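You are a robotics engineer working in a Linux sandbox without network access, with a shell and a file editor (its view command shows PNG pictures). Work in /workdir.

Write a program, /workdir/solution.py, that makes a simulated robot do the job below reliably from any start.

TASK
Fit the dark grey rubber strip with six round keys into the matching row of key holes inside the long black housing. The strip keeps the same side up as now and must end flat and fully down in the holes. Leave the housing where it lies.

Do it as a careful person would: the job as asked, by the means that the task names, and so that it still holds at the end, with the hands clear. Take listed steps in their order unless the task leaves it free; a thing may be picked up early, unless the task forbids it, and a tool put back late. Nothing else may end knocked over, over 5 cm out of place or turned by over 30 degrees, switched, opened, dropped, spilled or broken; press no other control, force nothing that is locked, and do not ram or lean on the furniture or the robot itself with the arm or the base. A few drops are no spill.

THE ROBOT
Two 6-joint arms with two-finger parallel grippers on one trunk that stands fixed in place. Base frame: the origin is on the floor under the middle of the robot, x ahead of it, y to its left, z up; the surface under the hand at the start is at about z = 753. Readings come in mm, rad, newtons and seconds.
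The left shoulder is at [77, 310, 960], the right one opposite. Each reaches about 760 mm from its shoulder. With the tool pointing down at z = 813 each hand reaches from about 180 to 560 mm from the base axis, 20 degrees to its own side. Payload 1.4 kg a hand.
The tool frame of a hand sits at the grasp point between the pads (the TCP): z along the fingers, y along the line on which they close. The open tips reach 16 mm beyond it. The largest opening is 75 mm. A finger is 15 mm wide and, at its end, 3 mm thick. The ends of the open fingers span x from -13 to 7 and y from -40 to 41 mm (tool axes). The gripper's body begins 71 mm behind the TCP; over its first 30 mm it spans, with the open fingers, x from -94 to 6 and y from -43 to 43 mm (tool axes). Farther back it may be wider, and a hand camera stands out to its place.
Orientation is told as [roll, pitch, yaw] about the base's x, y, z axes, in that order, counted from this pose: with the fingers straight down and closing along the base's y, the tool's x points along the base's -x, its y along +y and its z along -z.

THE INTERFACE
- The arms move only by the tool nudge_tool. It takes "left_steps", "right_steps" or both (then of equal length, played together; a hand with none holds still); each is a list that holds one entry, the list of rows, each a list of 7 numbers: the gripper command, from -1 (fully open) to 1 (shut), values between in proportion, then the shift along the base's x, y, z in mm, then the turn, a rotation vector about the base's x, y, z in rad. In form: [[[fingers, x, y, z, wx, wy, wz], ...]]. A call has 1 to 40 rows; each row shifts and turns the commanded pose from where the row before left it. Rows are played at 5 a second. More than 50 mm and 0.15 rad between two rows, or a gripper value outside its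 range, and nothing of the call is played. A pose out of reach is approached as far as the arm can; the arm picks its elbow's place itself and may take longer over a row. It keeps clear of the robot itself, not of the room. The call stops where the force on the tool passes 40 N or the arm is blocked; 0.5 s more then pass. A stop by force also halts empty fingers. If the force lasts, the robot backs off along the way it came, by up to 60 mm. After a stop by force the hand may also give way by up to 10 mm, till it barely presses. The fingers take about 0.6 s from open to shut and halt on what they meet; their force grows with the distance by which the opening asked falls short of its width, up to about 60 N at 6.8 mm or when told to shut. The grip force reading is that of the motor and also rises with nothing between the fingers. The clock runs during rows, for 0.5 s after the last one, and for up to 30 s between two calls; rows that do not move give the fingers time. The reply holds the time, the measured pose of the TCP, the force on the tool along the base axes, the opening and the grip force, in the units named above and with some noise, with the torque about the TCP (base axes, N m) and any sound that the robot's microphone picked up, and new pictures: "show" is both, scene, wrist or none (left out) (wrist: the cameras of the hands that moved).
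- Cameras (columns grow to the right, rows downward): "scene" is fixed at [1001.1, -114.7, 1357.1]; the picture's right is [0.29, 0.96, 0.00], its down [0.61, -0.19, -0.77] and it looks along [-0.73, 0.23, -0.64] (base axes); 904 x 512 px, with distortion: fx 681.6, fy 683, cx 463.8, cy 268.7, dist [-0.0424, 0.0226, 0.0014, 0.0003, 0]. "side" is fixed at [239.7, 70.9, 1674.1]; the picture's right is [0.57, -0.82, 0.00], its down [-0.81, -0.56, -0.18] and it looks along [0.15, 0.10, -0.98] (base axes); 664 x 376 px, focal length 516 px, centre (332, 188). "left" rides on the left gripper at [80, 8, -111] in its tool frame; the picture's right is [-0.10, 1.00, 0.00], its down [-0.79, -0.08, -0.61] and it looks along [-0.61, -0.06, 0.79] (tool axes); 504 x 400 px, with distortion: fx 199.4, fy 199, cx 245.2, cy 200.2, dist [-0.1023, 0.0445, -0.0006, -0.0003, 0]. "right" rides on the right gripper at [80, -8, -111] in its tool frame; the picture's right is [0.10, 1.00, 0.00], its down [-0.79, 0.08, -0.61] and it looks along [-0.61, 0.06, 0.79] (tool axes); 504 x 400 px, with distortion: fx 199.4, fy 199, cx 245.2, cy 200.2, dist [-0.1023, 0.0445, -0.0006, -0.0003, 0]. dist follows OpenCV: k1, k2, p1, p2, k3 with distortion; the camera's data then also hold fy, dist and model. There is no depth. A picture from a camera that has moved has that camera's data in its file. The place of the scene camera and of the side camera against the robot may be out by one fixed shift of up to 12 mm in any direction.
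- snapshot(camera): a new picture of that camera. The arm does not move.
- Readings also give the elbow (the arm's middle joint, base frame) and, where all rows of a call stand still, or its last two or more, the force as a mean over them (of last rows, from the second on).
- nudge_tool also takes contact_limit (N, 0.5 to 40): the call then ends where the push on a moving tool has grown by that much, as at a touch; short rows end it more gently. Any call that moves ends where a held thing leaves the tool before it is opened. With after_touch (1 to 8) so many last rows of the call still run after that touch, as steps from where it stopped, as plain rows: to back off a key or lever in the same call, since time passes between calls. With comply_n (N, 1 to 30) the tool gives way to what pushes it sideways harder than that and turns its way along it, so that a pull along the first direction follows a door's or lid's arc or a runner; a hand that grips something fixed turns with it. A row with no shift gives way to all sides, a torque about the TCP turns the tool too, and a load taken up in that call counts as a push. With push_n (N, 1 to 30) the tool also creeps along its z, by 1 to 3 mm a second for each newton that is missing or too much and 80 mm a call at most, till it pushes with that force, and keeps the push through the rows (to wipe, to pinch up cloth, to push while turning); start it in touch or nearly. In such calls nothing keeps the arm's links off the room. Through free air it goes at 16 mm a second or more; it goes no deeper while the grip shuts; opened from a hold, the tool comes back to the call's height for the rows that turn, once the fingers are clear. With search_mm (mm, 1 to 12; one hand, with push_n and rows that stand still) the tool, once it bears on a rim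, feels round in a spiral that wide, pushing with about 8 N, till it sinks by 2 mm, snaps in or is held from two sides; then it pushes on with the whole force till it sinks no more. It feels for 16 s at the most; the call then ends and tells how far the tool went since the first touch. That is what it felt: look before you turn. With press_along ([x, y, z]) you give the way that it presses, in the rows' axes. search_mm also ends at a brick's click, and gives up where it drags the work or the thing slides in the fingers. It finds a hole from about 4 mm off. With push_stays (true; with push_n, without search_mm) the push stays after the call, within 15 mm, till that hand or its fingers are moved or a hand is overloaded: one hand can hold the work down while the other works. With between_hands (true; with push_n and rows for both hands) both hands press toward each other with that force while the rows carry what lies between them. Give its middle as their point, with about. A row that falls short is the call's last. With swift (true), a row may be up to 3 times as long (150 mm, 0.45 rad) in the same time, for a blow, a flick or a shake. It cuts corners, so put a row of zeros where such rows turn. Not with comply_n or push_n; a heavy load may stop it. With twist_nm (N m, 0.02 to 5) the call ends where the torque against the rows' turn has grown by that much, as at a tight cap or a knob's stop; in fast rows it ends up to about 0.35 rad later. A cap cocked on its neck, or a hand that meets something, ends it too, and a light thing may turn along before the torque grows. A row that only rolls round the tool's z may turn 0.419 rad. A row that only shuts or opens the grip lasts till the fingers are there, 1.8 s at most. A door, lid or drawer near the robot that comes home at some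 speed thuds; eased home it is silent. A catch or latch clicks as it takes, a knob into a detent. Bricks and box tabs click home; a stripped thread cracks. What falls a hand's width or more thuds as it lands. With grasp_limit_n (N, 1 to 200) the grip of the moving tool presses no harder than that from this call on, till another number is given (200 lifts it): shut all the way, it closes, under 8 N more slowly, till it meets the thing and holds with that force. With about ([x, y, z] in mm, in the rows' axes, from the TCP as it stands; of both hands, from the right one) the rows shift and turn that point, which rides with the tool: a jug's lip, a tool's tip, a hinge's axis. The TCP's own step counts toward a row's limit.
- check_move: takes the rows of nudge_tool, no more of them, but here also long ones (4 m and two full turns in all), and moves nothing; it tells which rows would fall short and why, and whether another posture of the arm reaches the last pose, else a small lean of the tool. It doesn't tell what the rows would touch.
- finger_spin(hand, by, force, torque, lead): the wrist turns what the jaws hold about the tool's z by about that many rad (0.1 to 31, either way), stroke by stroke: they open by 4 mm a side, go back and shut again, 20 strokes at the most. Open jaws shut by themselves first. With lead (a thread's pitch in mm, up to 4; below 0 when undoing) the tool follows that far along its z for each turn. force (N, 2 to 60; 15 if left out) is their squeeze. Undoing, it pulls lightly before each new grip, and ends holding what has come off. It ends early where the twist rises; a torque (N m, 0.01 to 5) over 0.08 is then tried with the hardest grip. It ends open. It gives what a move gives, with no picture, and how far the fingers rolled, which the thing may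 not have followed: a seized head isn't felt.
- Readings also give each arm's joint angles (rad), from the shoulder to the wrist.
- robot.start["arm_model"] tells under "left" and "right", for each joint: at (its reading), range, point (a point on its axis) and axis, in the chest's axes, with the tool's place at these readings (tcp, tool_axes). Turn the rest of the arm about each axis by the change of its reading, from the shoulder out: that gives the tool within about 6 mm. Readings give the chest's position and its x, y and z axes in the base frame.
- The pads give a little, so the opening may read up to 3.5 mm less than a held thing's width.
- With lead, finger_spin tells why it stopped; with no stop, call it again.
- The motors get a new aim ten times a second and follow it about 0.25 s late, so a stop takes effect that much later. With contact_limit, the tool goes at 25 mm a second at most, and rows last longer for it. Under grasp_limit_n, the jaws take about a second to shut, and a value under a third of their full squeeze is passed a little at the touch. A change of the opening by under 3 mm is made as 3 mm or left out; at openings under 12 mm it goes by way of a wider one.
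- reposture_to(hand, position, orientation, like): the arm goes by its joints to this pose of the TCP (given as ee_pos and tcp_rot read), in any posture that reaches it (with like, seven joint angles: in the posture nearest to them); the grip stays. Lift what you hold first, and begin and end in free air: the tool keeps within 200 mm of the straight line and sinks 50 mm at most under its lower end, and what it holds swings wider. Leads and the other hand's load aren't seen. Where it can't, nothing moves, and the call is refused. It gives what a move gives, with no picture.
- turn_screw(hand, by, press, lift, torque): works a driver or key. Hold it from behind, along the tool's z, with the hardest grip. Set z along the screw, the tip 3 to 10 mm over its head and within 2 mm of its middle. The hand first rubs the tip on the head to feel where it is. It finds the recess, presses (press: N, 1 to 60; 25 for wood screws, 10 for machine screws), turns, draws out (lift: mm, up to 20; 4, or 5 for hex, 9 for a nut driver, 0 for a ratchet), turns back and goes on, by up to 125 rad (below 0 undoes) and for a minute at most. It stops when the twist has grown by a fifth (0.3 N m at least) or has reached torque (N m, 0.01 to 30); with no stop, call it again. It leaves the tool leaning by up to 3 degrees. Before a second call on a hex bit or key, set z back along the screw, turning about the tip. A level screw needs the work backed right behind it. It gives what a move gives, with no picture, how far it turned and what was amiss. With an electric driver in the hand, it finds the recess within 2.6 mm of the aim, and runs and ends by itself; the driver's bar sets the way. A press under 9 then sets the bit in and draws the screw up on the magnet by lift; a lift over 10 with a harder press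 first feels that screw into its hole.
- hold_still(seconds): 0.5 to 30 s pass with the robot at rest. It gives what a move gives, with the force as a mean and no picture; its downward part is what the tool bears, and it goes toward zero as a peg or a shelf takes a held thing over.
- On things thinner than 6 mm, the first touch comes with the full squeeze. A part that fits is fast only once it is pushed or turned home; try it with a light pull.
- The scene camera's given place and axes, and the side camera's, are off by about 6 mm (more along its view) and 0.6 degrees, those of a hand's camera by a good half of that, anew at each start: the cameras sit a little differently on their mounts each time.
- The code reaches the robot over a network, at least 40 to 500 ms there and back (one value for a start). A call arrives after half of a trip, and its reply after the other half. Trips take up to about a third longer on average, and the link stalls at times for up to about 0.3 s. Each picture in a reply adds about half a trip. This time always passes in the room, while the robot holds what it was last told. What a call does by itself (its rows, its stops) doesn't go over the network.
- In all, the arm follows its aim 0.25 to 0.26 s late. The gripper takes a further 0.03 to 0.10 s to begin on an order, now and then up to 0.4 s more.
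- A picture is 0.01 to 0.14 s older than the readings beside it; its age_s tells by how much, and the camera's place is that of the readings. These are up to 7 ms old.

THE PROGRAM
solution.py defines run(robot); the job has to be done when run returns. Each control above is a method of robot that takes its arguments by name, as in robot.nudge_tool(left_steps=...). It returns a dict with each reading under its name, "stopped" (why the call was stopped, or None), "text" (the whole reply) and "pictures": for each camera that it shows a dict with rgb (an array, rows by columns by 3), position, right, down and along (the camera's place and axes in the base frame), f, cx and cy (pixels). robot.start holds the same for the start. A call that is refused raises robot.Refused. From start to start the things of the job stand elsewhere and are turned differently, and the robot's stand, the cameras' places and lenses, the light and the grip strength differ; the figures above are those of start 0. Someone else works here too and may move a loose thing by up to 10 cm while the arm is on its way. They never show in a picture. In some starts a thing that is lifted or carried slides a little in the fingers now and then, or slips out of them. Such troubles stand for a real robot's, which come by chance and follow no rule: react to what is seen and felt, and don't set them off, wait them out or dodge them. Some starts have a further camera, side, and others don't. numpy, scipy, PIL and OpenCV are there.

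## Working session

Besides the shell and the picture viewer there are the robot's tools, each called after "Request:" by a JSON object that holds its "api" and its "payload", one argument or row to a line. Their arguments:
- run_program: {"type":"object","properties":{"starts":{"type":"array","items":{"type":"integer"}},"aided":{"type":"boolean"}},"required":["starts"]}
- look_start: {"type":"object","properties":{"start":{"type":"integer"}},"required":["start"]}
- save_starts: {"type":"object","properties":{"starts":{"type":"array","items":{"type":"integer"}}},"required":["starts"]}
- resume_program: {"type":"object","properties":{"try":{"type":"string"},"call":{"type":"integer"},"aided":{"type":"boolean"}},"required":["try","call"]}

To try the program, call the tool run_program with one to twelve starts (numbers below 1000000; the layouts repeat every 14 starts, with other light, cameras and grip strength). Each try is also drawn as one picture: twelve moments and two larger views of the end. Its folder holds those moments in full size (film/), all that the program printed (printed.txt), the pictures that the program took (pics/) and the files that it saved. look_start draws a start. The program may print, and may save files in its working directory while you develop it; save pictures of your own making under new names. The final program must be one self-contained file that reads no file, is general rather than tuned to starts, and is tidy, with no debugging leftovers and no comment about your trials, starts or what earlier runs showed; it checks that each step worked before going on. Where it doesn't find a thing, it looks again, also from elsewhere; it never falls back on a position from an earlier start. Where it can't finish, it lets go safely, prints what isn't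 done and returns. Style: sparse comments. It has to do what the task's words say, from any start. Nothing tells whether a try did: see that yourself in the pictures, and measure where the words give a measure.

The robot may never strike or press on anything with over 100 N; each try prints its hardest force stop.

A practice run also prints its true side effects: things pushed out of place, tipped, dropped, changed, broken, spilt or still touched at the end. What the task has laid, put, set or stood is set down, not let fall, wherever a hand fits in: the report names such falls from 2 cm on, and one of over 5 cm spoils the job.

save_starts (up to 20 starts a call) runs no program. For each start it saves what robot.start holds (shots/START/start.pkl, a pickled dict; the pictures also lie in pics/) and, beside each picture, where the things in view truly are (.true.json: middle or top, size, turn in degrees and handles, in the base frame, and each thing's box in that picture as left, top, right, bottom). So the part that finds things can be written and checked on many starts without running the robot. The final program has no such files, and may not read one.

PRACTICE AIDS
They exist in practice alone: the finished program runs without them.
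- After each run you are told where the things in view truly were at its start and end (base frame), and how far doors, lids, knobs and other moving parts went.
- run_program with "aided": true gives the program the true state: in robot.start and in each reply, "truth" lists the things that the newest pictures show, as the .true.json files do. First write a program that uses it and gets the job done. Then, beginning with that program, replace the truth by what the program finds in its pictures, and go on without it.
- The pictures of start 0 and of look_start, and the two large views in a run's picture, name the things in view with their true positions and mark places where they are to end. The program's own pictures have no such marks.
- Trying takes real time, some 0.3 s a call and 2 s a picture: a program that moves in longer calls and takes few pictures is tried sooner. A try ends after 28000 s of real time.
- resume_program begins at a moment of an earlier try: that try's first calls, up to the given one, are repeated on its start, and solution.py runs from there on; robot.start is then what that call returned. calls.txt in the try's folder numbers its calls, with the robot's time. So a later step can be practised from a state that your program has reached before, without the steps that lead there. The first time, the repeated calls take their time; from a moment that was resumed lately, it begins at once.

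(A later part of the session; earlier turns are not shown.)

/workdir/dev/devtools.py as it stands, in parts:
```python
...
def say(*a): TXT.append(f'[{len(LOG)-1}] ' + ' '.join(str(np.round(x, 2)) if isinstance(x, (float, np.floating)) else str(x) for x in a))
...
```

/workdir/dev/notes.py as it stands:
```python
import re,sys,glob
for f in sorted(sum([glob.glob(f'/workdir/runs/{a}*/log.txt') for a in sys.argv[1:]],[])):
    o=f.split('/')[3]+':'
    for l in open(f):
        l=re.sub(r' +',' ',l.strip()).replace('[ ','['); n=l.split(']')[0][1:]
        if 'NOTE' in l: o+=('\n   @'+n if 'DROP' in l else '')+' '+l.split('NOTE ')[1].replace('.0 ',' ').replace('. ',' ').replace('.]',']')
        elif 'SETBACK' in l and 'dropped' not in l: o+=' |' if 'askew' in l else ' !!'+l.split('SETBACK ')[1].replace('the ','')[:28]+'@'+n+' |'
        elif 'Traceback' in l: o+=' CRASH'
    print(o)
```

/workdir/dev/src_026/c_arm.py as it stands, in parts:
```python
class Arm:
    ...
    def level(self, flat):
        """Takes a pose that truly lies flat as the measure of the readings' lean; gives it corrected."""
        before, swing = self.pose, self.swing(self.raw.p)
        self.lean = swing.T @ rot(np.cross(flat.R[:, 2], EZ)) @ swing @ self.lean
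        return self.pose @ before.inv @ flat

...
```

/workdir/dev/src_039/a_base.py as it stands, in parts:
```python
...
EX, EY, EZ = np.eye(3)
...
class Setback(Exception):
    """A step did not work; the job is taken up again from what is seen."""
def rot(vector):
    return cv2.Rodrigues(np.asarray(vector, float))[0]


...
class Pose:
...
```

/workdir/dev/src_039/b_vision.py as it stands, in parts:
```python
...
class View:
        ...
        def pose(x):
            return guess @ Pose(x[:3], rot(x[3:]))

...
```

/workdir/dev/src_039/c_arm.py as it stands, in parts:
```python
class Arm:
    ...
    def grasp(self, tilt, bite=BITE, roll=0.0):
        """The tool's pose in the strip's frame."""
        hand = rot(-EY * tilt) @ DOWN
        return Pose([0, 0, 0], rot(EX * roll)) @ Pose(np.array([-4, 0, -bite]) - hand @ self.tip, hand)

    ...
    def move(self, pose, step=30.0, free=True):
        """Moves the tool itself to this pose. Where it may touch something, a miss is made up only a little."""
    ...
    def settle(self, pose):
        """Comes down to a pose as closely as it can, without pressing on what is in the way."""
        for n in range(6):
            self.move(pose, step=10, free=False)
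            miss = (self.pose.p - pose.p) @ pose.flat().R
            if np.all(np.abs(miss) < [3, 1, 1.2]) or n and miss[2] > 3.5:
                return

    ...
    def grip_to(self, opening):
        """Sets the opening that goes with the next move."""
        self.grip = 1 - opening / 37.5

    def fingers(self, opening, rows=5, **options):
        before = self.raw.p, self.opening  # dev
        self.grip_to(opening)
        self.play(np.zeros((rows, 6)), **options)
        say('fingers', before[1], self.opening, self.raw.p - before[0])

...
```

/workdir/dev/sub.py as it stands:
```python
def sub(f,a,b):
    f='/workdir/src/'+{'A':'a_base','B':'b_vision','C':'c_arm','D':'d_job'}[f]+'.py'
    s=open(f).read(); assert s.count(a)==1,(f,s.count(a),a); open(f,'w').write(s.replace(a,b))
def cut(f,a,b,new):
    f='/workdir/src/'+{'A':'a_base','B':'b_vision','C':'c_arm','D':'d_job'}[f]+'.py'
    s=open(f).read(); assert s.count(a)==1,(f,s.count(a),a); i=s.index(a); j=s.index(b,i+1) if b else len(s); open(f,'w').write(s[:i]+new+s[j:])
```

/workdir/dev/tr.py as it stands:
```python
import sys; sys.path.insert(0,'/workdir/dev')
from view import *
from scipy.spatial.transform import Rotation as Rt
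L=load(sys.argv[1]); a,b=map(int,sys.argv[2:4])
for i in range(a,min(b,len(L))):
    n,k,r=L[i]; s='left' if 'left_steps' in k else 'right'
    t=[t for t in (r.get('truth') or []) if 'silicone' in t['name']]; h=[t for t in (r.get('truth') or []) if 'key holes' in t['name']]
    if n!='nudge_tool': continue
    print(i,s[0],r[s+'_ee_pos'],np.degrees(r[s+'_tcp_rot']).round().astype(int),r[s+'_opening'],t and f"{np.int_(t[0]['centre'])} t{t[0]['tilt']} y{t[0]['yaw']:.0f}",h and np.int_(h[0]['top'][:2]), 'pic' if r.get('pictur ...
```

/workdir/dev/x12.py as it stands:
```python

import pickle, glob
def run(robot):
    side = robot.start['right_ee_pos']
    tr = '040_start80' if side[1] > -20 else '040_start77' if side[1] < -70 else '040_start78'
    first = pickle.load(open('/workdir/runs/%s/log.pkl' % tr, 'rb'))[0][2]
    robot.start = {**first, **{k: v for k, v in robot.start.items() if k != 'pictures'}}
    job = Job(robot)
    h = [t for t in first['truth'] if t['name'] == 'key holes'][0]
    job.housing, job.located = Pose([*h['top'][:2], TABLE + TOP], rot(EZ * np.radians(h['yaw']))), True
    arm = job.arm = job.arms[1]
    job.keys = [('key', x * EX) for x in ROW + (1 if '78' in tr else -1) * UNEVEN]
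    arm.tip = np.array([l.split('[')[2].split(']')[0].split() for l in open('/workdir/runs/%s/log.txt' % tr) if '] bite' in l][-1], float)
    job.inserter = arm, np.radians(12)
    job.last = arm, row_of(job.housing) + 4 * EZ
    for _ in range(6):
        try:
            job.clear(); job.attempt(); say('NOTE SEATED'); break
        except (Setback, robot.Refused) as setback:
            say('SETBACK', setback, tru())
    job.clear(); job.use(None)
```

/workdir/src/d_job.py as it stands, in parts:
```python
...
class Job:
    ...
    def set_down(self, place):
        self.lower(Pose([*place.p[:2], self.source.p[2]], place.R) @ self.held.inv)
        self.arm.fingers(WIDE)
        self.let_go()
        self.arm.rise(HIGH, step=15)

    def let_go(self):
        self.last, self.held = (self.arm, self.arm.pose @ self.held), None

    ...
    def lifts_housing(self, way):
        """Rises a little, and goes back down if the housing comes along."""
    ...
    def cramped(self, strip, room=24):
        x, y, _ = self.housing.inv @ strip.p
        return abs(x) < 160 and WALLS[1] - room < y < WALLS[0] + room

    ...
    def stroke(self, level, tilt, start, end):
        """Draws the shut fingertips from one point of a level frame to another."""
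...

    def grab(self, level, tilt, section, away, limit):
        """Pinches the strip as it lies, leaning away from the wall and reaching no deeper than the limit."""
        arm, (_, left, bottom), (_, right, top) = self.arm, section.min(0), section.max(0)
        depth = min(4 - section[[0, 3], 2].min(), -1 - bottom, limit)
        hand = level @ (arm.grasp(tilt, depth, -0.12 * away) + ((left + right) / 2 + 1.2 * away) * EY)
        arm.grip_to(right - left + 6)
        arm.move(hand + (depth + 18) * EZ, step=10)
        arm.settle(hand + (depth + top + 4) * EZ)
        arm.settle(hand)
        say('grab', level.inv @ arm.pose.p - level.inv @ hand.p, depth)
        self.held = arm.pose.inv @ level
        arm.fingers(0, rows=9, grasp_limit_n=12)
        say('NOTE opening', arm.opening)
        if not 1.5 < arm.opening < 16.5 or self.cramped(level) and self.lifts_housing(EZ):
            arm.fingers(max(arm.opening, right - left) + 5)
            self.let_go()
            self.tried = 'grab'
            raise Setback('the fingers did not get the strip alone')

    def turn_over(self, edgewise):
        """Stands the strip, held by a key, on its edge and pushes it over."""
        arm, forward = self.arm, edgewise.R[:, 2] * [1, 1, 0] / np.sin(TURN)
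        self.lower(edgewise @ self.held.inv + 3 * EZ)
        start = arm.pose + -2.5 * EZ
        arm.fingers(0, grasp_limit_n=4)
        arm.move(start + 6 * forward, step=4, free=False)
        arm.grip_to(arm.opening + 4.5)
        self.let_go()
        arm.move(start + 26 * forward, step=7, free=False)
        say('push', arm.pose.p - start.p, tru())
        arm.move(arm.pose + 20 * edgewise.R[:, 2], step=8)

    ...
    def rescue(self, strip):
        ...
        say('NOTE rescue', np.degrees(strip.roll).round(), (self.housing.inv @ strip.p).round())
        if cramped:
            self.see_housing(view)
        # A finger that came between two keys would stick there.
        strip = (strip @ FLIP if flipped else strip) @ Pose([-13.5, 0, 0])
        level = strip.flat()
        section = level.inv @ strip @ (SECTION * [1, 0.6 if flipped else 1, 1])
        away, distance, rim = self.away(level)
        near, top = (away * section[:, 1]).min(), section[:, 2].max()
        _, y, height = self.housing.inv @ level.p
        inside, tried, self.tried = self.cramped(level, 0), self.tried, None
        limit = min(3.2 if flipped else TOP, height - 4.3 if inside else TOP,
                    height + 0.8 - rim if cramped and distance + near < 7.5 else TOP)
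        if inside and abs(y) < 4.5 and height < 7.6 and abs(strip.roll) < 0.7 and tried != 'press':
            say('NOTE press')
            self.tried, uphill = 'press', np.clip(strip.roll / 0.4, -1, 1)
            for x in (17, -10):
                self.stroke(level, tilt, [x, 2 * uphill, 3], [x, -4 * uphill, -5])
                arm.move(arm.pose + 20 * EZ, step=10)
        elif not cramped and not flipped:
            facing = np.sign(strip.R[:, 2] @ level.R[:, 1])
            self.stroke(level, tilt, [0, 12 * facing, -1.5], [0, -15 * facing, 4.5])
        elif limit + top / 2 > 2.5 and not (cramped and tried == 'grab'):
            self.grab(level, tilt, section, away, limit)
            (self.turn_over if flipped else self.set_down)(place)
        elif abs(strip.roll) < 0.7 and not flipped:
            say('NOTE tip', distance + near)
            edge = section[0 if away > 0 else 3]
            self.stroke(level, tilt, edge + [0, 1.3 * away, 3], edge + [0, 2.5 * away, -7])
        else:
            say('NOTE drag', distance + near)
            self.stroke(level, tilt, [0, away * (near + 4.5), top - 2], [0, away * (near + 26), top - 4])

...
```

```bash
cd /workdir; python dev/notes.py 044; python dev/tr.py 044_start80 20 44
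```

```text
044_start80: rescue 29 [-0 -2 5] press | rescue 29 [-1 -2 5] opening 0.0 !!fingers did not get strip al@69 | !!housing is not where it was @73 | rescue 29 [-1 -2 5] press | rescue 29 [-0 -2 5] opening 0.0 !!fingers did not get strip al@135 | rescue 29 [-0 -2 5] press |
20 r [481.1, -7.3, 815.3] [  5 -13  -2] 65.8 [486   3 763] t25 y-174 [486   3] 
21 r [480.7, -8.0, 814.2] [  5 -13  -2] 65.8 [486   3 763] t25 y-174 [486   3] pic
22 r [480.2, -8.4, 814.0] [  5 -13  -2] 0.0 [486   3 763] t25 y-174 [486   3] 
23 r [484.4, 6.7, 799.3] [  5 -13  -2] 0.0 [486   3 763] t25 y-174 [486   3] 
24 r [487.3, 6.4, 789.8] [  5 -13  -2] 0.0 [486   3 763] t25 y-174 [486   3] 
25 r [485.1, 7.3, 788.2] [  5 -13  -2] 0.0 [486   3 763] t25 y-174 [486   3] 
26 r [485.7, 6.3, 788.1] [  5 -13  -2] 0.0 [486   3 763] t25 y-174 [486   3] 
27 r [485.1, 6.9, 787.9] [  5 -13  -2] 0.0 [486   3 763] t25 y-174 [486   3] 
28 r [484.6, 5.8, 787.1] [  4 -12  -2] 0.0 [486   3 763] t25 y-174 [486   3] 
29 r [485.1, 5.7, 788.4] [  5 -12  -2] 0.0 [486   3 763] t25 y-174 [486   3] 
30 r [485.9, 4.7, 787.9] [  5 -13  -2] 0.0 [486   3 763] t24 y-174 [486   3] 
31 r [486.2, 5.1, 786.0] [  5 -13  -2] 0.0 [485   4 762] t17 y-174 [486   3] 
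32 r [486.0, 5.5, 784.7] [  5 -13  -2] 0.0 [485   5 761] t12 y-174 [486   3] 
33 r [486.5, 5.5, 785.5] [  6 -13  -2] 0.0 [485   5 761] t10 y-174 [486   3] 
34 r [484.4, 1.9, 797.4] [  5 -13  -1] 0.0 [486   3 763] t25 y-174 [486   3] 
35 r [484.6, 2.0, 797.7] [  5 -13  -1] 0.0 [486   3 763] t25 y-174 [486   3] 
36 r [456.8, 3.4, 799.2] [  5 -12  -2] 0.0 [486   3 763] t25 y-174 [486   3] 
37 r [459.6, 3.4, 790.4] [  5 -12  -2] 0.0 [486   3 763] t25 y-174 [486   3] 
38 r [458.2, 4.4, 788.1] [  5 -12  -1] 0.0 [486   3 763] t25 y-174 [486   3] 
39 r [459.9, 2.3, 788.9] [  5 -12  -2] 0.0 [486   3 763] t25 y-174 [486   3] 
40 r [459.3, 4.7, 790.2] [  5 -13  -2] 0.0 [486   3 763] t25 y-174 [486   3] 
41 r [461.4, 4.6, 789.9] [  5 -13  -2] 0.0 [486   3 763] t25 y-174 [486   3] 
42 r [462.2, 3.4, 789.1] [  5 -13  -2] 0.0 [486   3 763] t25 y-174 [486   3] 
43 r [461.6, 2.6, 787.4] [  6 -13  -2] 0.0 [486   3 763] t22 y-174 [486   3] 
```

```bash
cd /workdir/dev; python - <<'E'
from sub import *
cut('D',"        if inside and abs(y) < 4.5","        elif not cramped and not flipped:","""        caught = inside and abs(y) < 4 and height < 6.8 and abs(strip.roll) < 0.7
        if caught and abs(strip.roll) < 0.25 and tried != 'press':
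            say('NOTE press')
            self.tried = 'press'
            for x in (17, -10):
                self.stroke(level, tilt, [x, 0, 3], [x, 0, -5])
                arm.move(arm.pose + 20 * EZ, step=10)
        elif caught and strip.roll * away < -0.25:
            say('NOTE flick')
            self.stroke(level, tilt, [13.5, -13 * away, top - 2.5], [13.5, 6 * away, top - 2.5])
""")
E
sed -i 's/for _ in range(6):/for _ in range(3):/' x12.py; cd ..; dev/mk.sh src/d_job.py dev/x12.py
```

```text
(no output)
```

Request:
{"api": "resume_program", "payload": {
  "try": "040_start80",
  "call": 165,
  "aided": true
}}

```text
start 80: the program ran to its end; ended at 349 s after 56 calls; force stops 0; side effects: panel was pushed out of place; panel is still touched; keys is still touched; picture: runs/045_start80/film.png
truly, at the start (base frame, mm): silicone key strip middle [473.0, 105.0, 757.0], turned -121.0 degrees; key holes top [487.0, 2.0, 755.0], turned 6.0 degrees; lot card middle [416.0, -200.0, 761.0], turned -90.0 degrees; panel housing middle [489.0, -19.0, 768.0], turned 6.0 degrees; key strip tray middle [540.0, -200.0, 771.0], turned -92.0 degrees; circuit board middle [464.0, -357.0, 793.0], turned -135.0 degrees; circuit board middle [466.0, -376.0, 783.0], turned -93.0 degrees; circuit board middle [479.0, -349.0, 766.0], turned -105.0 degrees; circuit board middle [511.0, -346.0, 765.0], turned -149.0 degrees; circuit board middle [523.0, -354.0, 784.0], turned -115.0 degrees; inspection stamp middle [450.0, 235.0, 792.0], turned 0.0 degrees; circuit board middle [546.0, -351.0, 772.0], turned 94.0 degrees; circuit board middle [493.0, -399.0, 774.0], turned -126.0 degrees; circuit board middle [528.0, -419.0, 774.0], turned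 -139.0 degrees; circuit board middle [599.0, -346.0, 771.0], turned -84.0 degrees; circuit board middle [551.0, -425.0, 776.0], turned -115.0 degrees
truly, at the end (base frame, mm): silicone key strip middle [256.0, -404.0, 967.0], turned -179.0 degrees; key holes top [255.0, -405.0, 959.0], turned 1.0 degrees; panel housing middle [259.0, -424.0, 974.0], turned 1.0 degrees; circuit board middle [464.0, -357.0, 793.0], turned -135.0 degrees; circuit board middle [466.0, -376.0, 783.0], turned -93.0 degrees; circuit board middle [479.0, -349.0, 766.0], turned -105.0 degrees; inspection stamp middle [450.0, 235.0, 792.0], turned 0.0 degrees; circuit board middle [511.0, -346.0, 765.0], turned -149.0 degrees; circuit board middle [523.0, -354.0, 784.0], turned -115.0 degrees; lot card middle [416.0, -200.0, 761.0], turned -90.0 degrees; circuit board middle [528.0, -419.0, 774.0], turned -139.0 degrees; circuit board middle [551.0, -425.0, 776.0], turned -115.0 degrees; circuit board middle [546.0, -351.0, 772.0], turned 94.0 degrees; circuit board middle [578.0, -426.0, 777.0], turned -142.0 degrees; circuit board middle [599.0, -346.0, 771.0], turned -84.0 degrees; key strip tray middle [540.0, -200.0, 771.0], turned -92.0 degrees
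```

```bash
cd /workdir; python dev/notes.py 045; python dev/tr.py 045_start80 22 36
```

```text
045_start80: rescue 29 [-2 -0 5] flick | !!housing is not where it was @32 | !!housing was not found T [369@55 |
22 r [481.1, -6.9, 816.6] [  5 -13  -2] 0.0 [486   3 763] t25 y-174 [486   3] 
23 r [479.7, 18.6, 798.2] [  6 -13  -2] 0.0 [486   3 763] t25 y-174 [486   3] 
24 r [479.8, 19.2, 788.6] [  5 -13  -1] 0.0 [486   3 763] t24 y-174 [486   3] 
25 r [481.9, 16.9, 787.1] [  6 -13  -2] 0.0 [486   3 763] t23 y-174 [486   3] 
26 r [481.6, 13.7, 787.7] [  6 -13  -1] 0.0 [485   1 763] t24 y-174 [486   1] 
27 r [481.5, 6.8, 787.2] [  5 -13  -1] 0.0 [485  -6 763] t24 y-173 [486  -6] 
28 r [481.7, 3.4, 787.6] [  5 -13  -1] 0.0 [485  -9 763] t25 y-174 [486 -10] 
29 r [477.0, -0.4, 862.7] [  5 -13  -1] 0.0 [481 -14 838] t28 y-174 [481 -14] 
30 r [478.1, -0.3, 870.4] [  5 -13  -1] 0.0 [482 -14 846] t28 y-175 [482 -14] 
31 r [479.8, 7.0, 819.2] [  5 -11  -1] 0.0 [484 -10 797] t12 y-174 [485 -11] 
32 r [479.7, 7.1, 819.4] [  5 -11  -1] 0.0 [484 -10 797] t12 y-174 [485 -11] pic
33 r [465.4, -3.9, 861.8] [  4 -10  -1] 0.0 [469 -20 839] t12 y-174 [469 -21] 
34 r [459.7, -7.2, 864.3] [ 4 -9 -1] 0.0 [464 -24 842] t12 y-174 [464 -25] 
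35 r [459.8, -7.2, 864.6] [  4 -10  -1] 0.0 [464 -24 842] t12 y-174 [464 -25] pic
```

```bash
cd /workdir/dev; python - <<'E'
from sub import *
cut('D',"        caught = inside","        elif not cramped and not flipped:","""        if inside and abs(y) < 4 and height < 6.8 and abs(strip.roll) < 0.7 and tried != 'press':
            say('NOTE press')
            self.tried = 'press'
            for x in (13.5, -20):
                self.stroke(level, tilt, [x, 0, 3], [x, 0, -16])
                arm.move(arm.pose + 20 * EZ, step=10)
""")
E
sed -i 's/for _ in range(3):/for _ in range(2):/' x12.py; cd ..; dev/mk.sh src/d_job.py dev/x12.py
```

```text
(no output)
```

Request:
{"api": "resume_program", "payload": {
  "try": "040_start80",
  "call": 165,
  "aided": true
}}

```text
start 80: the program ran to its end; ended at 382 s after 73 calls; force stops 0; side effects: none; picture: runs/046_start80/film.png
truly, at the start (base frame, mm): silicone key strip middle [473.0, 105.0, 757.0], turned -121.0 degrees; key holes top [487.0, 2.0, 755.0], turned 6.0 degrees; lot card middle [416.0, -200.0, 761.0], turned -90.0 degrees; panel housing middle [489.0, -19.0, 768.0], turned 6.0 degrees; key strip tray middle [540.0, -200.0, 771.0], turned -92.0 degrees; circuit board middle [464.0, -357.0, 793.0], turned -135.0 degrees; circuit board middle [466.0, -376.0, 783.0], turned -93.0 degrees; circuit board middle [479.0, -349.0, 766.0], turned -105.0 degrees; circuit board middle [511.0, -346.0, 765.0], turned -149.0 degrees; circuit board middle [523.0, -354.0, 784.0], turned -115.0 degrees; inspection stamp middle [450.0, 235.0, 792.0], turned 0.0 degrees; circuit board middle [546.0, -351.0, 772.0], turned 94.0 degrees; circuit board middle [493.0, -399.0, 774.0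], turned -126.0 degrees; circuit board middle [528.0, -419.0, 774.0], turned -139.0 degrees; circuit board middle [599.0, -346.0, 771.0], turned -84.0 degrees; circuit board middle [551.0, -425.0, 776.0], turned -115.0 degrees
truly, at the end (base frame, mm): silicone key strip middle [474.0, -3.0, 760.0], turned -175.0 degrees; key holes top [474.0, -2.0, 755.0], turned 5.0 degrees; circuit board middle [464.0, -357.0, 793.0], turned -135.0 degrees; circuit board middle [466.0, -376.0, 783.0], turned -93.0 degrees; circuit board middle [493.0, -399.0, 774.0], turned -126.0 degrees; circuit board middle [479.0, -349.0, 766.0], turned -105.0 degrees; inspection stamp middle [450.0, 235.0, 792.0], turned 0.0 degrees; circuit board middle [511.0, -346.0, 765.0], turned -149.0 degrees; circuit board middle [523.0, -354.0, 784.0], turned -115.0 degrees; lot card middle [416.0, -200.0, 761.0], turned -90.0 degrees; circuit board middle [528.0, -419.0, 774.0], turned -139.0 degrees; circuit board middle [551.0, -425.0, 776.0], turned -115.0 degrees; circuit board middle [546.0, -351.0, 772.0], turned 94.0 degrees; circuit board middle [578.0, -426.0, 777.0], turned -142.0 degrees; circuit board middle [599.0, -346.0, 771.0], turned -84.0 degrees; key strip tray middle [540.0, -200.0, 771.0], turned -92.0 degrees
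```

```bash
cd /workdir; python dev/notes.py 046; python dev/tr.py 046_start80 22 46
```

```text
046_start80: rescue 29 [-1 0 5] press | rescue 29 [-1 1 5] opening 0.0 !!fingers did not get strip al@71 |
22 r [480.1, -7.8, 813.1] [  5 -12  -1] 65.8 [486   3 763] t25 y-174 [486   3] pic
23 r [479.6, -8.9, 809.7] [  4 -12  -1] 0.0 [486   3 763] t25 y-174 [486   3] 
24 r [483.1, 8.7, 803.8] [  5 -14  -2] 0.0 [486   3 763] t25 y-174 [486   3] 
25 r [482.6, 6.2, 792.8] [  5 -13  -2] 0.0 [486   3 763] t25 y-174 [486   3] 
26 r [480.7, 5.8, 789.7] [  5 -13  -1] 0.0 [486   3 763] t25 y-174 [486   3] 
27 r [481.0, 5.6, 789.8] [  5 -13  -1] 0.0 [486   3 763] t25 y-174 [486   3] 
28 r [480.7, 6.0, 789.2] [  5 -13  -2] 0.0 [486   3 763] t25 y-174 [486   3] 
29 r [481.3, 7.6, 789.8] [  5 -13  -1] 0.0 [486   3 763] t25 y-174 [486   3] 
30 r [482.8, 7.0, 786.6] [  5 -13  -2] 0.0 [485   5 761] t15 y-174 [486   3] 
31 r [481.5, 9.4, 784.9] [  6 -13  -2] 0.0 [485   5 761] t10 y-174 [486   3] 
32 r [482.7, 7.8, 784.6] [  6 -13  -2] 0.0 [485   5 761] t10 y-174 [486   3] 
33 r [482.7, 7.5, 784.1] [  6 -13  -2] 0.0 [485   5 761] t10 y-174 [486   3] 
34 r [481.4, 4.7, 804.7] [  5 -13  -2] 0.0 [486   3 763] t25 y-174 [486   3] 
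35 r [481.7, 4.5, 805.1] [  5 -13  -2] 0.0 [486   3 763] t25 y-174 [486   3] 
36 r [448.0, 2.8, 803.6] [  5 -13  -1] 0.0 [486   3 763] t25 y-174 [486   3] 
37 r [448.9, 2.3, 790.7] [  5 -13  -2] 0.0 [486   3 763] t25 y-174 [486   3] 
38 r [449.5, 4.2, 790.3] [  5 -13  -2] 0.0 [486   3 763] t25 y-174 [486   3] 
39 r [451.5, 4.5, 787.9] [  5 -13  -2] 0.0 [486   4 763] t21 y-174 [486   3] 
40 r [450.9, 5.7, 787.1] [  6 -13  -2] 0.0 [486   4 762] t18 y-174 [486   3] 
41 r [451.7, 5.7, 784.7] [  6 -13  -2] 0.0 [485   5 761] t10 y-174 [486   3] 
42 r [452.1, 5.3, 784.2] [  6 -14  -2] 0.0 [485   5 760] t10 y-174 [486   3] 
43 r [453.6, 3.2, 803.7] [  5 -14  -2] 0.0 [486   3 763] t25 y-174 [486   3] 
44 r [455.6, 4.6, 866.8] [  6 -14  -2] 0.0 [486   3 763] t25 y-174 [486   3] 
45 r [484.4, 9.0, 826.7] [  5 -12  -1] 33.0 [486   3 763] t25 y-174 [486   3] 
```

```bash
cd /workdir/dev; python - <<'E'
from sub import *
cut('D',"            self.tried = 'press'","        elif not cramped and not flipped:","""            self.tried, uphill = 'press', np.clip(strip.roll / 0.4, -1, 1)
            for x in (13.5, -20):
                self.stroke(level, tilt, [x, 6.5 * uphill, 5.5], [x, 6.5 * uphill, -7])
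                arm.move(arm.pose + 20 * EZ, step=10)
""")
E
sed -i 's/for _ in range(2):/for _ in range(1):/' x12.py; cd ..; dev/mk.sh src/d_job.py dev/x12.py
```

```text
(no output)
```

Request:
{"api": "resume_program", "payload": {
  "try": "040_start80",
  "call": 165,
  "aided": true
}}

```text
start 80: the program ran to its end; ended at 318 s after 44 calls; force stops 0; side effects: none; picture: runs/047_start80/film.png
truly, at the start (base frame, mm): silicone key strip middle [473.0, 105.0, 757.0], turned -121.0 degrees; key holes top [487.0, 2.0, 755.0], turned 6.0 degrees; lot card middle [416.0, -200.0, 761.0], turned -90.0 degrees; panel housing middle [489.0, -19.0, 768.0], turned 6.0 degrees; key strip tray middle [540.0, -200.0, 771.0], turned -92.0 degrees; circuit board middle [464.0, -357.0, 793.0], turned -135.0 degrees; circuit board middle [466.0, -376.0, 783.0], turned -93.0 degrees; circuit board middle [479.0, -349.0, 766.0], turned -105.0 degrees; circuit board middle [511.0, -346.0, 765.0], turned -149.0 degrees; circuit board middle [523.0, -354.0, 784.0], turned -115.0 degrees; inspection stamp middle [450.0, 235.0, 792.0], turned 0.0 degrees; circuit board middle [546.0, -351.0, 772.0], turned 94.0 degrees; circuit board middle [493.0, -399.0, 774.0], turned -126.0 degrees; circuit board middle [528.0, -419.0, 774.0], turned -139.0 degrees; circuit board middle [599.0, -346.0, 771.0], turned -84.0 degrees; circuit board middle [551.0, -425.0, 776.0], turned -115.0 degrees
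truly, at the end (base frame, mm): silicone key strip middle [485.0, 3.0, 763.0], turned -174.0 degrees; key holes top [486.0, 3.0, 755.0], turned 6.0 degrees; circuit board middle [464.0, -357.0, 793.0], turned -135.0 degrees; circuit board middle [466.0, -376.0, 783.0], turned -93.0 degrees; circuit board middle [493.0, -399.0, 774.0], turned -126.0 degrees; circuit board middle [479.0, -349.0, 766.0], turned -105.0 degrees; circuit board middle [511.0, -346.0, 765.0], turned -149.0 degrees; inspection stamp middle [450.0, 235.0, 792.0], turned 0.0 degrees; circuit board middle [523.0, -354.0, 784.0], turned -115.0 degrees; lot card middle [416.0, -200.0, 761.0], turned -90.0 degrees; circuit board middle [528.0, -419.0, 774.0], turned -139.0 degrees; circuit board middle [551.0, -425.0, 776.0], turned -115.0 degrees; circuit board middle [546.0, -351.0, 772.0], turned 94.0 degrees; circuit board middle [578.0, -426.0, 777.0], turned -142.0 degrees; circuit board middle [599.0, -346.0, 771.0], turned -84.0 degrees; key strip tray middle [540.0, -200.0, 771.0], turned -92.0 degrees
```

```bash
cd /workdir; python dev/notes.py 047; python dev/tr.py 047_start80 22 46
```

```text
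047_start80: rescue 29 [-1 -2 5] press |
22 r [480.1, -7.3, 814.0] [  5 -13  -2] 0.0 [486   3 763] t25 y-174 [486   3] 
23 r [479.0, 10.7, 801.2] [  5 -13  -2] 0.0 [486   3 763] t25 y-174 [486   3] 
24 r [480.7, 11.1, 790.1] [  5 -13  -2] 0.0 [486   3 763] t23 y-174 [486   3] 
25 r [481.1, 10.4, 789.7] [  5 -13  -2] 0.0 [486   3 763] t23 y-174 [486   3] 
26 r [480.2, 11.7, 789.8] [  5 -13  -2] 0.0 [486   3 763] t23 y-174 [486   3] 
27 r [481.2, 10.2, 789.7] [  5 -13  -2] 0.0 [486   3 763] t23 y-174 [486   3] 
28 r [480.0, 10.4, 789.4] [  5 -13  -2] 0.0 [486   3 763] t25 y-174 [486   3] 
29 r [480.7, 9.7, 789.5] [  5 -13  -2] 0.0 [486   3 763] t25 y-174 [486   3] 
30 r [481.2, 10.3, 788.4] [  5 -13  -2] 0.0 [485   4 762] t20 y-174 [486   3] 
31 r [481.1, 11.8, 785.8] [  5 -13  -2] 0.0 [485   5 761] t10 y-174 [486   3] 
32 r [481.9, 10.9, 785.3] [  5 -13  -2] 0.0 [485   5 761] t10 y-174 [486   3] 
33 r [481.0, 12.0, 784.8] [  5 -13  -2] 0.0 [485   5 761] t10 y-174 [486   3] 
34 r [478.2, 8.5, 796.7] [  4 -12  -1] 0.0 [485   3 763] t25 y-174 [486   3] 
35 r [478.4, 8.6, 797.1] [  4 -12  -1] 0.0 [485   3 763] t25 y-174 [486   3] 
36 r [446.9, 5.9, 801.9] [  5 -12  -2] 0.0 [485   3 763] t25 y-174 [486   3] 
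37 r [448.5, 8.7, 793.8] [  5 -13  -2] 0.0 [485   3 763] t25 y-174 [486   3] 
38 r [449.7, 7.0, 789.9] [  5 -13  -2] 0.0 [485   3 763] t23 y-174 [486   3] 
39 r [448.1, 9.0, 789.0] [  5 -13  -2] 0.0 [485   4 763] t21 y-174 [486   3] 
40 r [449.7, 8.6, 786.0] [  5 -13  -2] 0.0 [485   5 761] t10 y-174 [486   3] 
41 r [448.3, 10.3, 785.4] [  5 -13  -2] 0.0 [485   5 761] t10 y-174 [486   3] 
42 r [447.1, 6.7, 801.4] [  5 -13  -1] 0.0 [485   3 763] t25 y-174 [486   3] 
43 r [447.9, 6.7, 866.8] [  5 -13  -1] 0.0 [485   3 763] t25 y-174 [486   3] 
44 r [261.9, -398.9, 986.7] [ 5 -2 -7] 0.0 [485   3 763] t25 y-174 [486   3] 
```

```bash
cd /workdir/dev; python - <<'E'
from sub import *
cut('D',"        if inside and abs(y) < 4 and","        elif not cramped and not flipped:","""        caught = inside and abs(y) < 4 and height < 6.8 and abs(strip.roll) < 0.7
        if caught and abs(strip.roll) < 0.25 and tried != 'press':
            say('NOTE press')
            self.tried = 'press'
            for x in (17, -20):
                self.stroke(level, tilt, [x, 0, 3], [x, 0, -5])
                arm.move(arm.pose + 20 * EZ, step=10)
        elif caught and strip.roll * away < -0.25:
            say('NOTE unjam')
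            self.unjam(level @ Pose([-45, 0, 0]), tilt, away)
""")
sub('D',"    def turn_over(self, edgewise):","""    def unjam(self, level, tilt, away):
        \"\"\"Pinches a strip that is caught askew in the holes, clear of the ribs, and turns it level.\"\"\"
        arm = self.arm
        hand = level @ arm.grasp(tilt, 2.5, -0.28 * away)
        arm.grip_to(23)
        arm.move(hand + 22 * EZ, step=10)
        arm.settle(hand + 10 * EZ)
        arm.settle(hand)
        say('grab', level.inv @ arm.pose.p - level.inv @ hand.p)
        arm.fingers(0, rows=9, grasp_limit_n=12)
        say('NOTE opening', arm.opening)
        if arm.opening > 12:
            arm.move(level @ Pose(1.5 * EZ, rot(EX * 0.35 * away)) @ level.inv @ arm.pose, step=4, free=False)
        arm.fingers(17.6)

    def turn_over(self, edgewise):""")
E
sed -i 's/for _ in range(1):/for _ in range(2):/' x12.py; cd ..; dev/mk.sh src/d_job.py dev/x12.py
```

```text
(no output)
```

Request:
{"api": "resume_program", "payload": {
  "try": "040_start80",
  "call": 165,
  "aided": true
}}

```text
start 80: the program ran to its end; ended at 311 s after 38 calls; force stops 0; side effects: none; picture: runs/048_start80/film.png
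truly, at the start (base frame, mm): silicone key strip middle [473.0, 105.0, 757.0], turned -121.0 degrees; key holes top [487.0, 2.0, 755.0], turned 6.0 degrees; lot card middle [416.0, -200.0, 761.0], turned -90.0 degrees; panel housing middle [489.0, -19.0, 768.0], turned 6.0 degrees; key strip tray middle [540.0, -200.0, 771.0], turned -92.0 degrees; circuit board middle [464.0, -357.0, 793.0], turned -135.0 degrees; circuit board middle [466.0, -376.0, 783.0], turned -93.0 degrees; circuit board middle [479.0, -349.0, 766.0], turned -105.0 degrees; circuit board middle [511.0, -346.0, 765.0], turned -149.0 degrees; circuit board middle [523.0, -354.0, 784.0], turned -115.0 degrees; inspection stamp middle [450.0, 235.0, 792.0], turned 0.0 degrees; circuit board middle [546.0, -351.0, 772.0], turned 94.0 degrees; circuit board middle [493.0, -399.0, 774.0], turned -126.0 degrees; circuit board middle [528.0, -419.0, 774.0], turned -139.0 degrees; circuit board middle [599.0, -346.0, 771.0], turned -84.0 degrees; circuit board middle [551.0, -425.0, 776.0], turned -115.0 degrees
truly, at the end (base frame, mm): silicone key strip middle [460.0, 14.0, 760.0], turned -177.0 degrees; key holes top [461.0, 14.0, 755.0], turned 3.0 degrees; circuit board middle [464.0, -357.0, 793.0], turned -135.0 degrees; circuit board middle [466.0, -376.0, 783.0], turned -93.0 degrees; circuit board middle [479.0, -349.0, 766.0], turned -105.0 degrees; inspection stamp middle [450.0, 235.0, 792.0], turned 0.0 degrees; circuit board middle [511.0, -346.0, 765.0], turned -149.0 degrees; circuit board middle [523.0, -354.0, 784.0], turned -115.0 degrees; lot card middle [416.0, -200.0, 761.0], turned -90.0 degrees; circuit board middle [528.0, -419.0, 774.0], turned -139.0 degrees; circuit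 board middle [551.0, -425.0, 776.0], turned -115.0 degrees; circuit board middle [546.0, -351.0, 772.0], turned 94.0 degrees; circuit board middle [578.0, -426.0, 777.0], turned -142.0 degrees; circuit board middle [599.0, -346.0, 771.0], turned -84.0 degrees; key strip tray middle [540.0, -200.0, 771.0], turned -92.0 degrees; ink pad middle [585.0, 242.0, 761.0], turned -90.0 degrees
```

```bash
cd /workdir; python dev/notes.py 048; grep -E '\] grab' runs/048_start80/log.txt; python dev/tr.py 048_start80 22 36
```

```text
048_start80: rescue 29 [-0 -3 4] unjam opening 15.4 | !!housing is not where it was @36 |
[28] grab [1.73 2.32 3.66]
22 r [424.3, -5.4, 805.9] [ 21 -12  -6] 23.2 [486   3 763] t25 y-174 [486   3] 
23 r [422.8, -6.2, 792.1] [ 21 -12  -6] 23.2 [486   3 763] t23 y-174 [486   3] 
24 r [423.5, -6.0, 792.7] [ 21 -12  -6] 23.2 [486   3 763] t25 y-174 [486   3] 
25 r [424.6, -5.3, 793.2] [ 21 -12  -6] 23.2 [486   3 763] t25 y-174 [486   3] 
26 r [425.8, -4.4, 795.5] [ 21 -12  -6] 23.2 [486   3 763] t25 y-174 [486   3] 
27 r [427.9, -2.3, 788.7] [ 22 -13  -6] 23.2 [485   5 761] t15 y-174 [486   3] 
28 r [427.5, -2.4, 788.3] [ 22 -12  -6] 23.2 [485   5 761] t14 y-174 [486   3] 
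29 r [426.9, -3.5, 787.0] [ 22 -12  -6] 15.4 [485   4 763] t24 y-174 [486   3] 
30 r [425.0, 1.1, 783.7] [  1 -13   0] 15.4 [485   0 762] t4 y-173 [485   1] 
31 r [425.1, 1.1, 783.4] [  1 -13   0] 18.2 [485   1 761] t3 y-173 [485   2] 
32 r [425.1, 1.0, 860.3] [  1 -12   0] 18.2 [476   3 813] t27 y-171 [474   3] 
33 r [425.2, 1.1, 862.3] [  1 -12   0] 18.2 [476   3 814] t28 y-171 [474   4] 
34 r [425.4, 1.2, 863.8] [  1 -12   0] 18.2 [476   3 815] t28 y-171 [474   4] 
35 r [483.4, 6.4, 828.5] [  5 -11  -1] 33.4 [460  14 760] t0 y-177 [461  14] 
```

```bash
cd /workdir/dev; python - <<'E'
from sub import *
cut('D',"    def grab(self","    def turn_over","""    def grab(self, level, hand, width, drop, turn=0.0):
        \"\"\"Pinches the strip as it lies. One that is jammed askew in the holes is freed by a turn.\"\"\"
        arm = self.arm
        arm.grip_to(width + 6)
        arm.move(hand + (drop + 14) * EZ, step=10)
        arm.settle(hand + drop * EZ)
        arm.settle(hand)
        say('grab', level.inv @ arm.pose.p - level.inv @ hand.p)
        arm.fingers(0, rows=9, grasp_limit_n=12)
        say('NOTE opening', arm.opening)
        if turn and arm.opening > 12:
            arm.move(level @ Pose(5 * EZ, rot(EX * turn)) @ level.inv @ arm.pose, step=4, free=False)
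            level = level + 4 * EZ
        self.held = arm.pose.inv @ level
        if not 1.5 < arm.opening < 16.5 or self.cramped(level) and self.lifts_housing(EZ):
            arm.fingers(max(arm.opening, width) + (1 if turn else 5))
            self.let_go()
            self.tried = 'grab'
            raise Setback('the fingers did not get the strip alone')

""")
sub('D',"""            self.unjam(level @ Pose([-45, 0, 0]), tilt, away)
""","""            self.grab(level, level @ (arm.grasp(tilt, 2.5, -0.28 * away) + -22 * EX), 17, 10, 0.35 * away)
            self.set_down(place)
""")
sub('D',"""            self.grab(level, tilt, section, away, limit)
""","""            depth = min(4 - section[[0, 3], 2].min(), -1 - bottom, limit)
            hand = arm.grasp(tilt, depth, -0.12 * away) + ((left + right) / 2 + 1.2 * away) * EY
            self.grab(level, level @ hand, right - left, depth + top + 4)
""")
sub('D',"""        near, top = (away * section[:, 1]).min(), section[:, 2].max()
""","""        (_, left, bottom), (_, right, top), near = section.min(0), section.max(0), (away * section[:, 1]).min()
""")
E
sed -i 's/for _ in range(2):/for _ in range(3):/' x12.py; cd ..; dev/mk.sh src/d_job.py dev/x12.py
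```

```text
(no output)
```

Request:
{"api": "resume_program", "payload": {
  "try": "040_start80",
  "call": 165,
  "aided": true
}}

```text
start 80: the program ran to its end; ended at 375 s after 64 calls; force stops 0; side effects: none; picture: runs/049_start80/film.png
truly, at the start (base frame, mm): silicone key strip middle [473.0, 105.0, 757.0], turned -121.0 degrees; key holes top [487.0, 2.0, 755.0], turned 6.0 degrees; lot card middle [416.0, -200.0, 761.0], turned -90.0 degrees; panel housing middle [489.0, -19.0, 768.0], turned 6.0 degrees; key strip tray middle [540.0, -200.0, 771.0], turned -92.0 degrees; circuit board middle [464.0, -357.0, 793.0], turned -135.0 degrees; circuit board middle [466.0, -376.0, 783.0], turned -93.0 degrees; circuit board middle [479.0, -349.0, 766.0], turned -105.0 degrees; circuit board middle [511.0, -346.0, 765.0], turned -149.0 degrees; circuit board middle [523.0, -354.0, 784.0], turned -115.0 degrees; inspection stamp middle [450.0, 235.0, 792.0], turned 0.0 degrees; circuit board middle [546.0, -351.0, 772.0], turned 94.0 degrees; circuit board middle [493.0, -399.0, 774.0], turned -126.0 degrees; circuit board middle [528.0, -419.0, 774.0], turned -139.0 degrees; circuit board middle [599.0, -346.0, 771.0], turned -84.0 degrees; circuit board middle [551.0, -425.0, 776.0], turned -115.0 degrees
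truly, at the end (base frame, mm): silicone key strip middle [489.0, -4.0, 764.0], turned -172.0 degrees; key holes top [490.0, -6.0, 755.0], turned 8.0 degrees; circuit board middle [464.0, -357.0, 793.0], turned -135.0 degrees; circuit board middle [466.0, -376.0, 783.0], turned -93.0 degrees; circuit board middle [479.0, -349.0, 766.0], turned -105.0 degrees; circuit board middle [511.0, -346.0, 765.0], turned -149.0 degrees; inspection stamp middle [450.0, 235.0, 792.0], turned 0.0 degrees; circuit board middle [523.0, -354.0, 784.0], turned -115.0 degrees; circuit board middle [528.0, -419.0, 774.0], turned -139.0 degrees; lot card middle [416.0, -200.0, 761.0], turned -90.0 degrees; circuit board middle [551.0, -425.0, 776.0], turned -115.0 degrees; circuit board middle [546.0, -351.0, 772.0], turned 94.0 degrees; circuit board middle [578.0, -426.0, 777.0], turned -142.0 degrees; circuit board middle [599.0, -346.0, 771.0], turned -84.0 degrees; key strip tray middle [540.0, -200.0, 771.0], turned -92.0 degrees; ink pad middle [585.0, 242.0, 761.0], turned -90.0 degrees
```

Request:
{"api": "resume_program", "payload": {
  "try": "040_start77",
  "call": 74,
  "aided": true
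}}

```text
start 77: the program ran to its end; ended at 332 s after 95 calls; force stops 0; side effects: none; picture: runs/050_start77/film.png
truly, at the start (base frame, mm): silicone key strip middle [477.0, -11.0, 757.0], turned -142.0 degrees; key holes top [420.0, -88.0, 755.0], turned 0.0 degrees; inspection stamp middle [350.0, 135.0, 792.0], turned 0.0 degrees; panel housing middle [420.0, -109.0, 768.0], turned 0.0 degrees; lot card middle [316.0, -300.0, 761.0], turned -90.0 degrees; ink pad middle [485.0, 142.0, 761.0], turned -90.0 degrees; key strip tray middle [440.0, -300.0, 771.0], turned -92.0 degrees; red reject bin middle [650.0, -155.0, 783.0], turned -89.0 degrees; circuit board middle [364.0, -457.0, 793.0], turned -135.0 degrees; circuit board middle [411.0, -446.0, 765.0], turned -149.0 degrees; circuit board middle [446.0, -451.0, 772.0], turned 94.0 degrees; circuit board middle [649.0, -156.0, 762.0], turned 3.0 degrees; circuit board middle [423.0, -454.0, 784.0], turned -115.0 degrees; circuit board middle [379.0, -449.0, 766.0], turned -105.0 degrees; tester mains plug middle [645.0, 188.0, 819.0], turned 0.0 degrees; green tested bin middle [650.0, -30.0, 783.0], turned -91.0 degrees
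truly, at the end (base frame, mm): silicone key strip middle [435.0, -37.0, 757.0], turned -177.0 degrees; key holes top [420.0, -88.0, 755.0], turned 0.0 degrees; circuit board middle [364.0, -457.0, 793.0], turned -135.0 degrees; circuit board middle [366.0, -476.0, 783.0], turned -93.0 degrees; lot card middle [316.0, -300.0, 761.0], turned -90.0 degrees; circuit board middle [379.0, -449.0, 766.0], turned -105.0 degrees; circuit board middle [411.0, -446.0, 765.0], turned -149.0 degrees; circuit board middle [423.0, -454.0, 784.0], turned -115.0 degrees; circuit board middle [393.0, -499.0, 774.0], turned -126.0 degrees; circuit board middle [402.0, -523.0, 776.0], turned -39.0 degrees; circuit board middle [446.0, -451.0, 772.0], turned 94.0 degrees; circuit board middle [428.0, -519.0, 774.0], turned -139.0 degrees; key strip tray middle [440.0, -300.0, 771.0], turned -92.0 degrees; circuit board middle [451.0, -525.0, 776.0], turned -115.0 degrees; circuit board middle [478.0, -526.0, 777.0], turned -142.0 degrees; circuit board middle [499.0, -446.0, 771.0], turned -84.0 degrees
truly, parts that move: tester lid turns from 0 (shut) to 100 (open) degrees: -0 at the start, -0 to -0 on the way, -0 at the end
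```

```bash
cd /workdir; python dev/notes.py 049 050; grep -E '\] grab' runs/049_start80/log.txt runs/050*/log.txt; python dev/tr.py 049_start80 22 40; python dev/tr.py 050_start77 22 40
```

```text
049_start80: rescue 29 [-1 -2 5] unjam opening 0.0 !!fingers did not get strip al@29 | rescue 29 [-1 -2 5] unjam opening 17.4 !!fingers did not get strip al@59 | !!housing is not where it was @62 |
050_start77: rescue 29 [1 -2 4] unjam opening 15.3 !!right arm was stopped T [424@34 | rescue 0 [4 26 0] tip 5.03 | rescue -57 [3 33 0] opening 13.6 |
runs/049_start80/log.txt:[27] grab [0.39 1.96 5.25]
runs/049_start80/log.txt:[56] grab [-0.55  2.19  2.02]
runs/050_start77/log.txt:[27] grab [-0.75  0.17 -0.59]
runs/050_start77/log.txt:[79] grab [ 0.39 -0.59  1.11]
22 r [445.6, -3.5, 807.5] [ 21 -11  -6] 23.2 [486   3 763] t25 y-174 [486   3] 
23 r [446.2, -3.6, 793.5] [ 21 -12  -6] 23.2 [486   3 763] t25 y-174 [486   3] 
24 r [446.7, -3.0, 794.0] [ 21 -12  -6] 23.2 [486   3 763] t25 y-174 [486   3] 
25 r [448.4, -2.0, 795.2] [ 21 -12  -6] 23.2 [486   3 763] t25 y-174 [486   3] 
26 r [449.5, -0.8, 791.2] [ 22 -12  -6] 23.2 [486   4 763] t21 y-174 [486   3] 
27 r [449.0, -0.4, 790.7] [ 22 -12  -6] 23.2 [486   4 763] t21 y-174 [486   3] 
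28 r [450.8, 0.1, 790.6] [ 22 -12  -6] 0.0 [486   3 762] t17 y-173 [486   1] 
29 r [450.9, 2.1, 791.2] [ 23 -12  -6] 17.9 [486   2 762] t19 y-173 [486   1] 
30 r [453.2, 0.6, 864.7] [ 23 -12  -6] 18.0 [485   1 763] t25 y-173 [486   1] 
31 r [481.3, 5.1, 823.3] [  5 -11  -2] 33.0 [485   1 763] t25 y-173 [486   1] 
32 r [483.7, 6.8, 826.0] [  5 -11  -2] 33.0 [485   1 763] t25 y-173 [486   1] pic
33 r [483.7, 6.8, 826.0] [  5 -11  -2] 33.0 [485   1 763] t25 y-173 [486   1] pic
34 r [471.9, -2.7, 867.5] [  5 -11  -2] 33.0 [485   1 763] t25 y-173 [486   1] 
35 r [454.5, 34.9, 860.8] [  5 -13  -2] 66.0 [485   1 763] t25 y-173 [486   1] 
36 r [454.7, 34.6, 860.6] [  5 -13  -2] 66.0 [485   1 763] t25 y-173 [486   1] pic
37 r [476.0, -35.0, 857.6] [  5 -14  -2] 66.0 [485   1 763] t25 y-173 [486   1] 
38 r [474.8, -35.4, 856.3] [  5 -13  -2] 66.0 [485   1 763] t25 y-173 [486   1] pic
39 r [475.1, -35.6, 865.8] [  5 -13  -1] 66.0 [485   1 763] t25 y-173 [486   1] 
22 r [381.0, -96.7, 805.2] [ 15 -12  -5] 22.7 [420 -86 763] t25 y180 [420 -87] 
23 r [379.2, -96.6, 788.2] [ 15 -12  -5] 22.7 [420 -86 763] t25 y180 [420 -87] 
24 r [379.4, -96.4, 788.3] [ 15 -11  -5] 22.7 [420 -86 763] t25 y180 [420 -87] 
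25 r [381.2, -95.5, 790.9] [ 15 -12  -5] 22.7 [420 -86 763] t25 y180 [420 -87] 
26 r [381.6, -95.5, 790.2] [ 16 -12  -5] 22.7 [420 -86 763] t25 y180 [420 -87] 
27 r [379.9, -95.3, 779.1] [ 16 -12  -5] 22.7 [420 -86 763] t25 y180 [420 -86] 
28 r [379.5, -94.5, 778.6] [ 16 -12  -5] 15.3 [420 -87 764] t20 y-179 [420 -87] 
29 r [379.4, -91.2, 783.5] [ -5 -12   1] 15.3 [419 -88 766] t1 y-179 [420 -88] 
30 r [379.9, -90.4, 784.0] [ -5 -12   1] 15.3 [420 -88 766] t1 y-179 [420 -88] pic
31 r [382.5, -90.1, 790.6] [ -4 -13   1] 15.3 [422 -86 773] t2 y-179 [420 -88] 
32 r [382.3, -90.1, 790.4] [ -4 -13   1] 15.3 [422 -87 773] t2 y-179 [420 -88] pic
33 r [383.5, -89.7, 817.4] [ -4 -13   0] 15.3 [423 -86 800] t2 y-179 [420 -88] 
34 r [393.0, -29.9, 814.5] [ -5 -12   1] 0.0 [424 -62 757] t0 y-179 [420 -88] 
35 r [393.2, -30.4, 814.5] [ -5 -12   1] 0.0 [424 -62 757] t0 y-179 [420 -88] 
36 r [392.6, -31.8, 856.3] [ -5 -12   1] 0.0 [424 -62 757] t0 y-179 [420 -88] 
37 r [393.0, -32.0, 859.1] [ -6 -12   1] 0.0 [424 -62 757] t0 y-179 [420 -88] 
38 r [419.0, -93.3, 822.9] [ -2 -11  -1] 33.0 [424 -62 757] t0 y-179 [420 -88] 
39 r [418.9, -93.6, 822.7] [ -2 -11  -1] 33.0 [424 -62 757] t0 y-179 [420 -88] pic
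```

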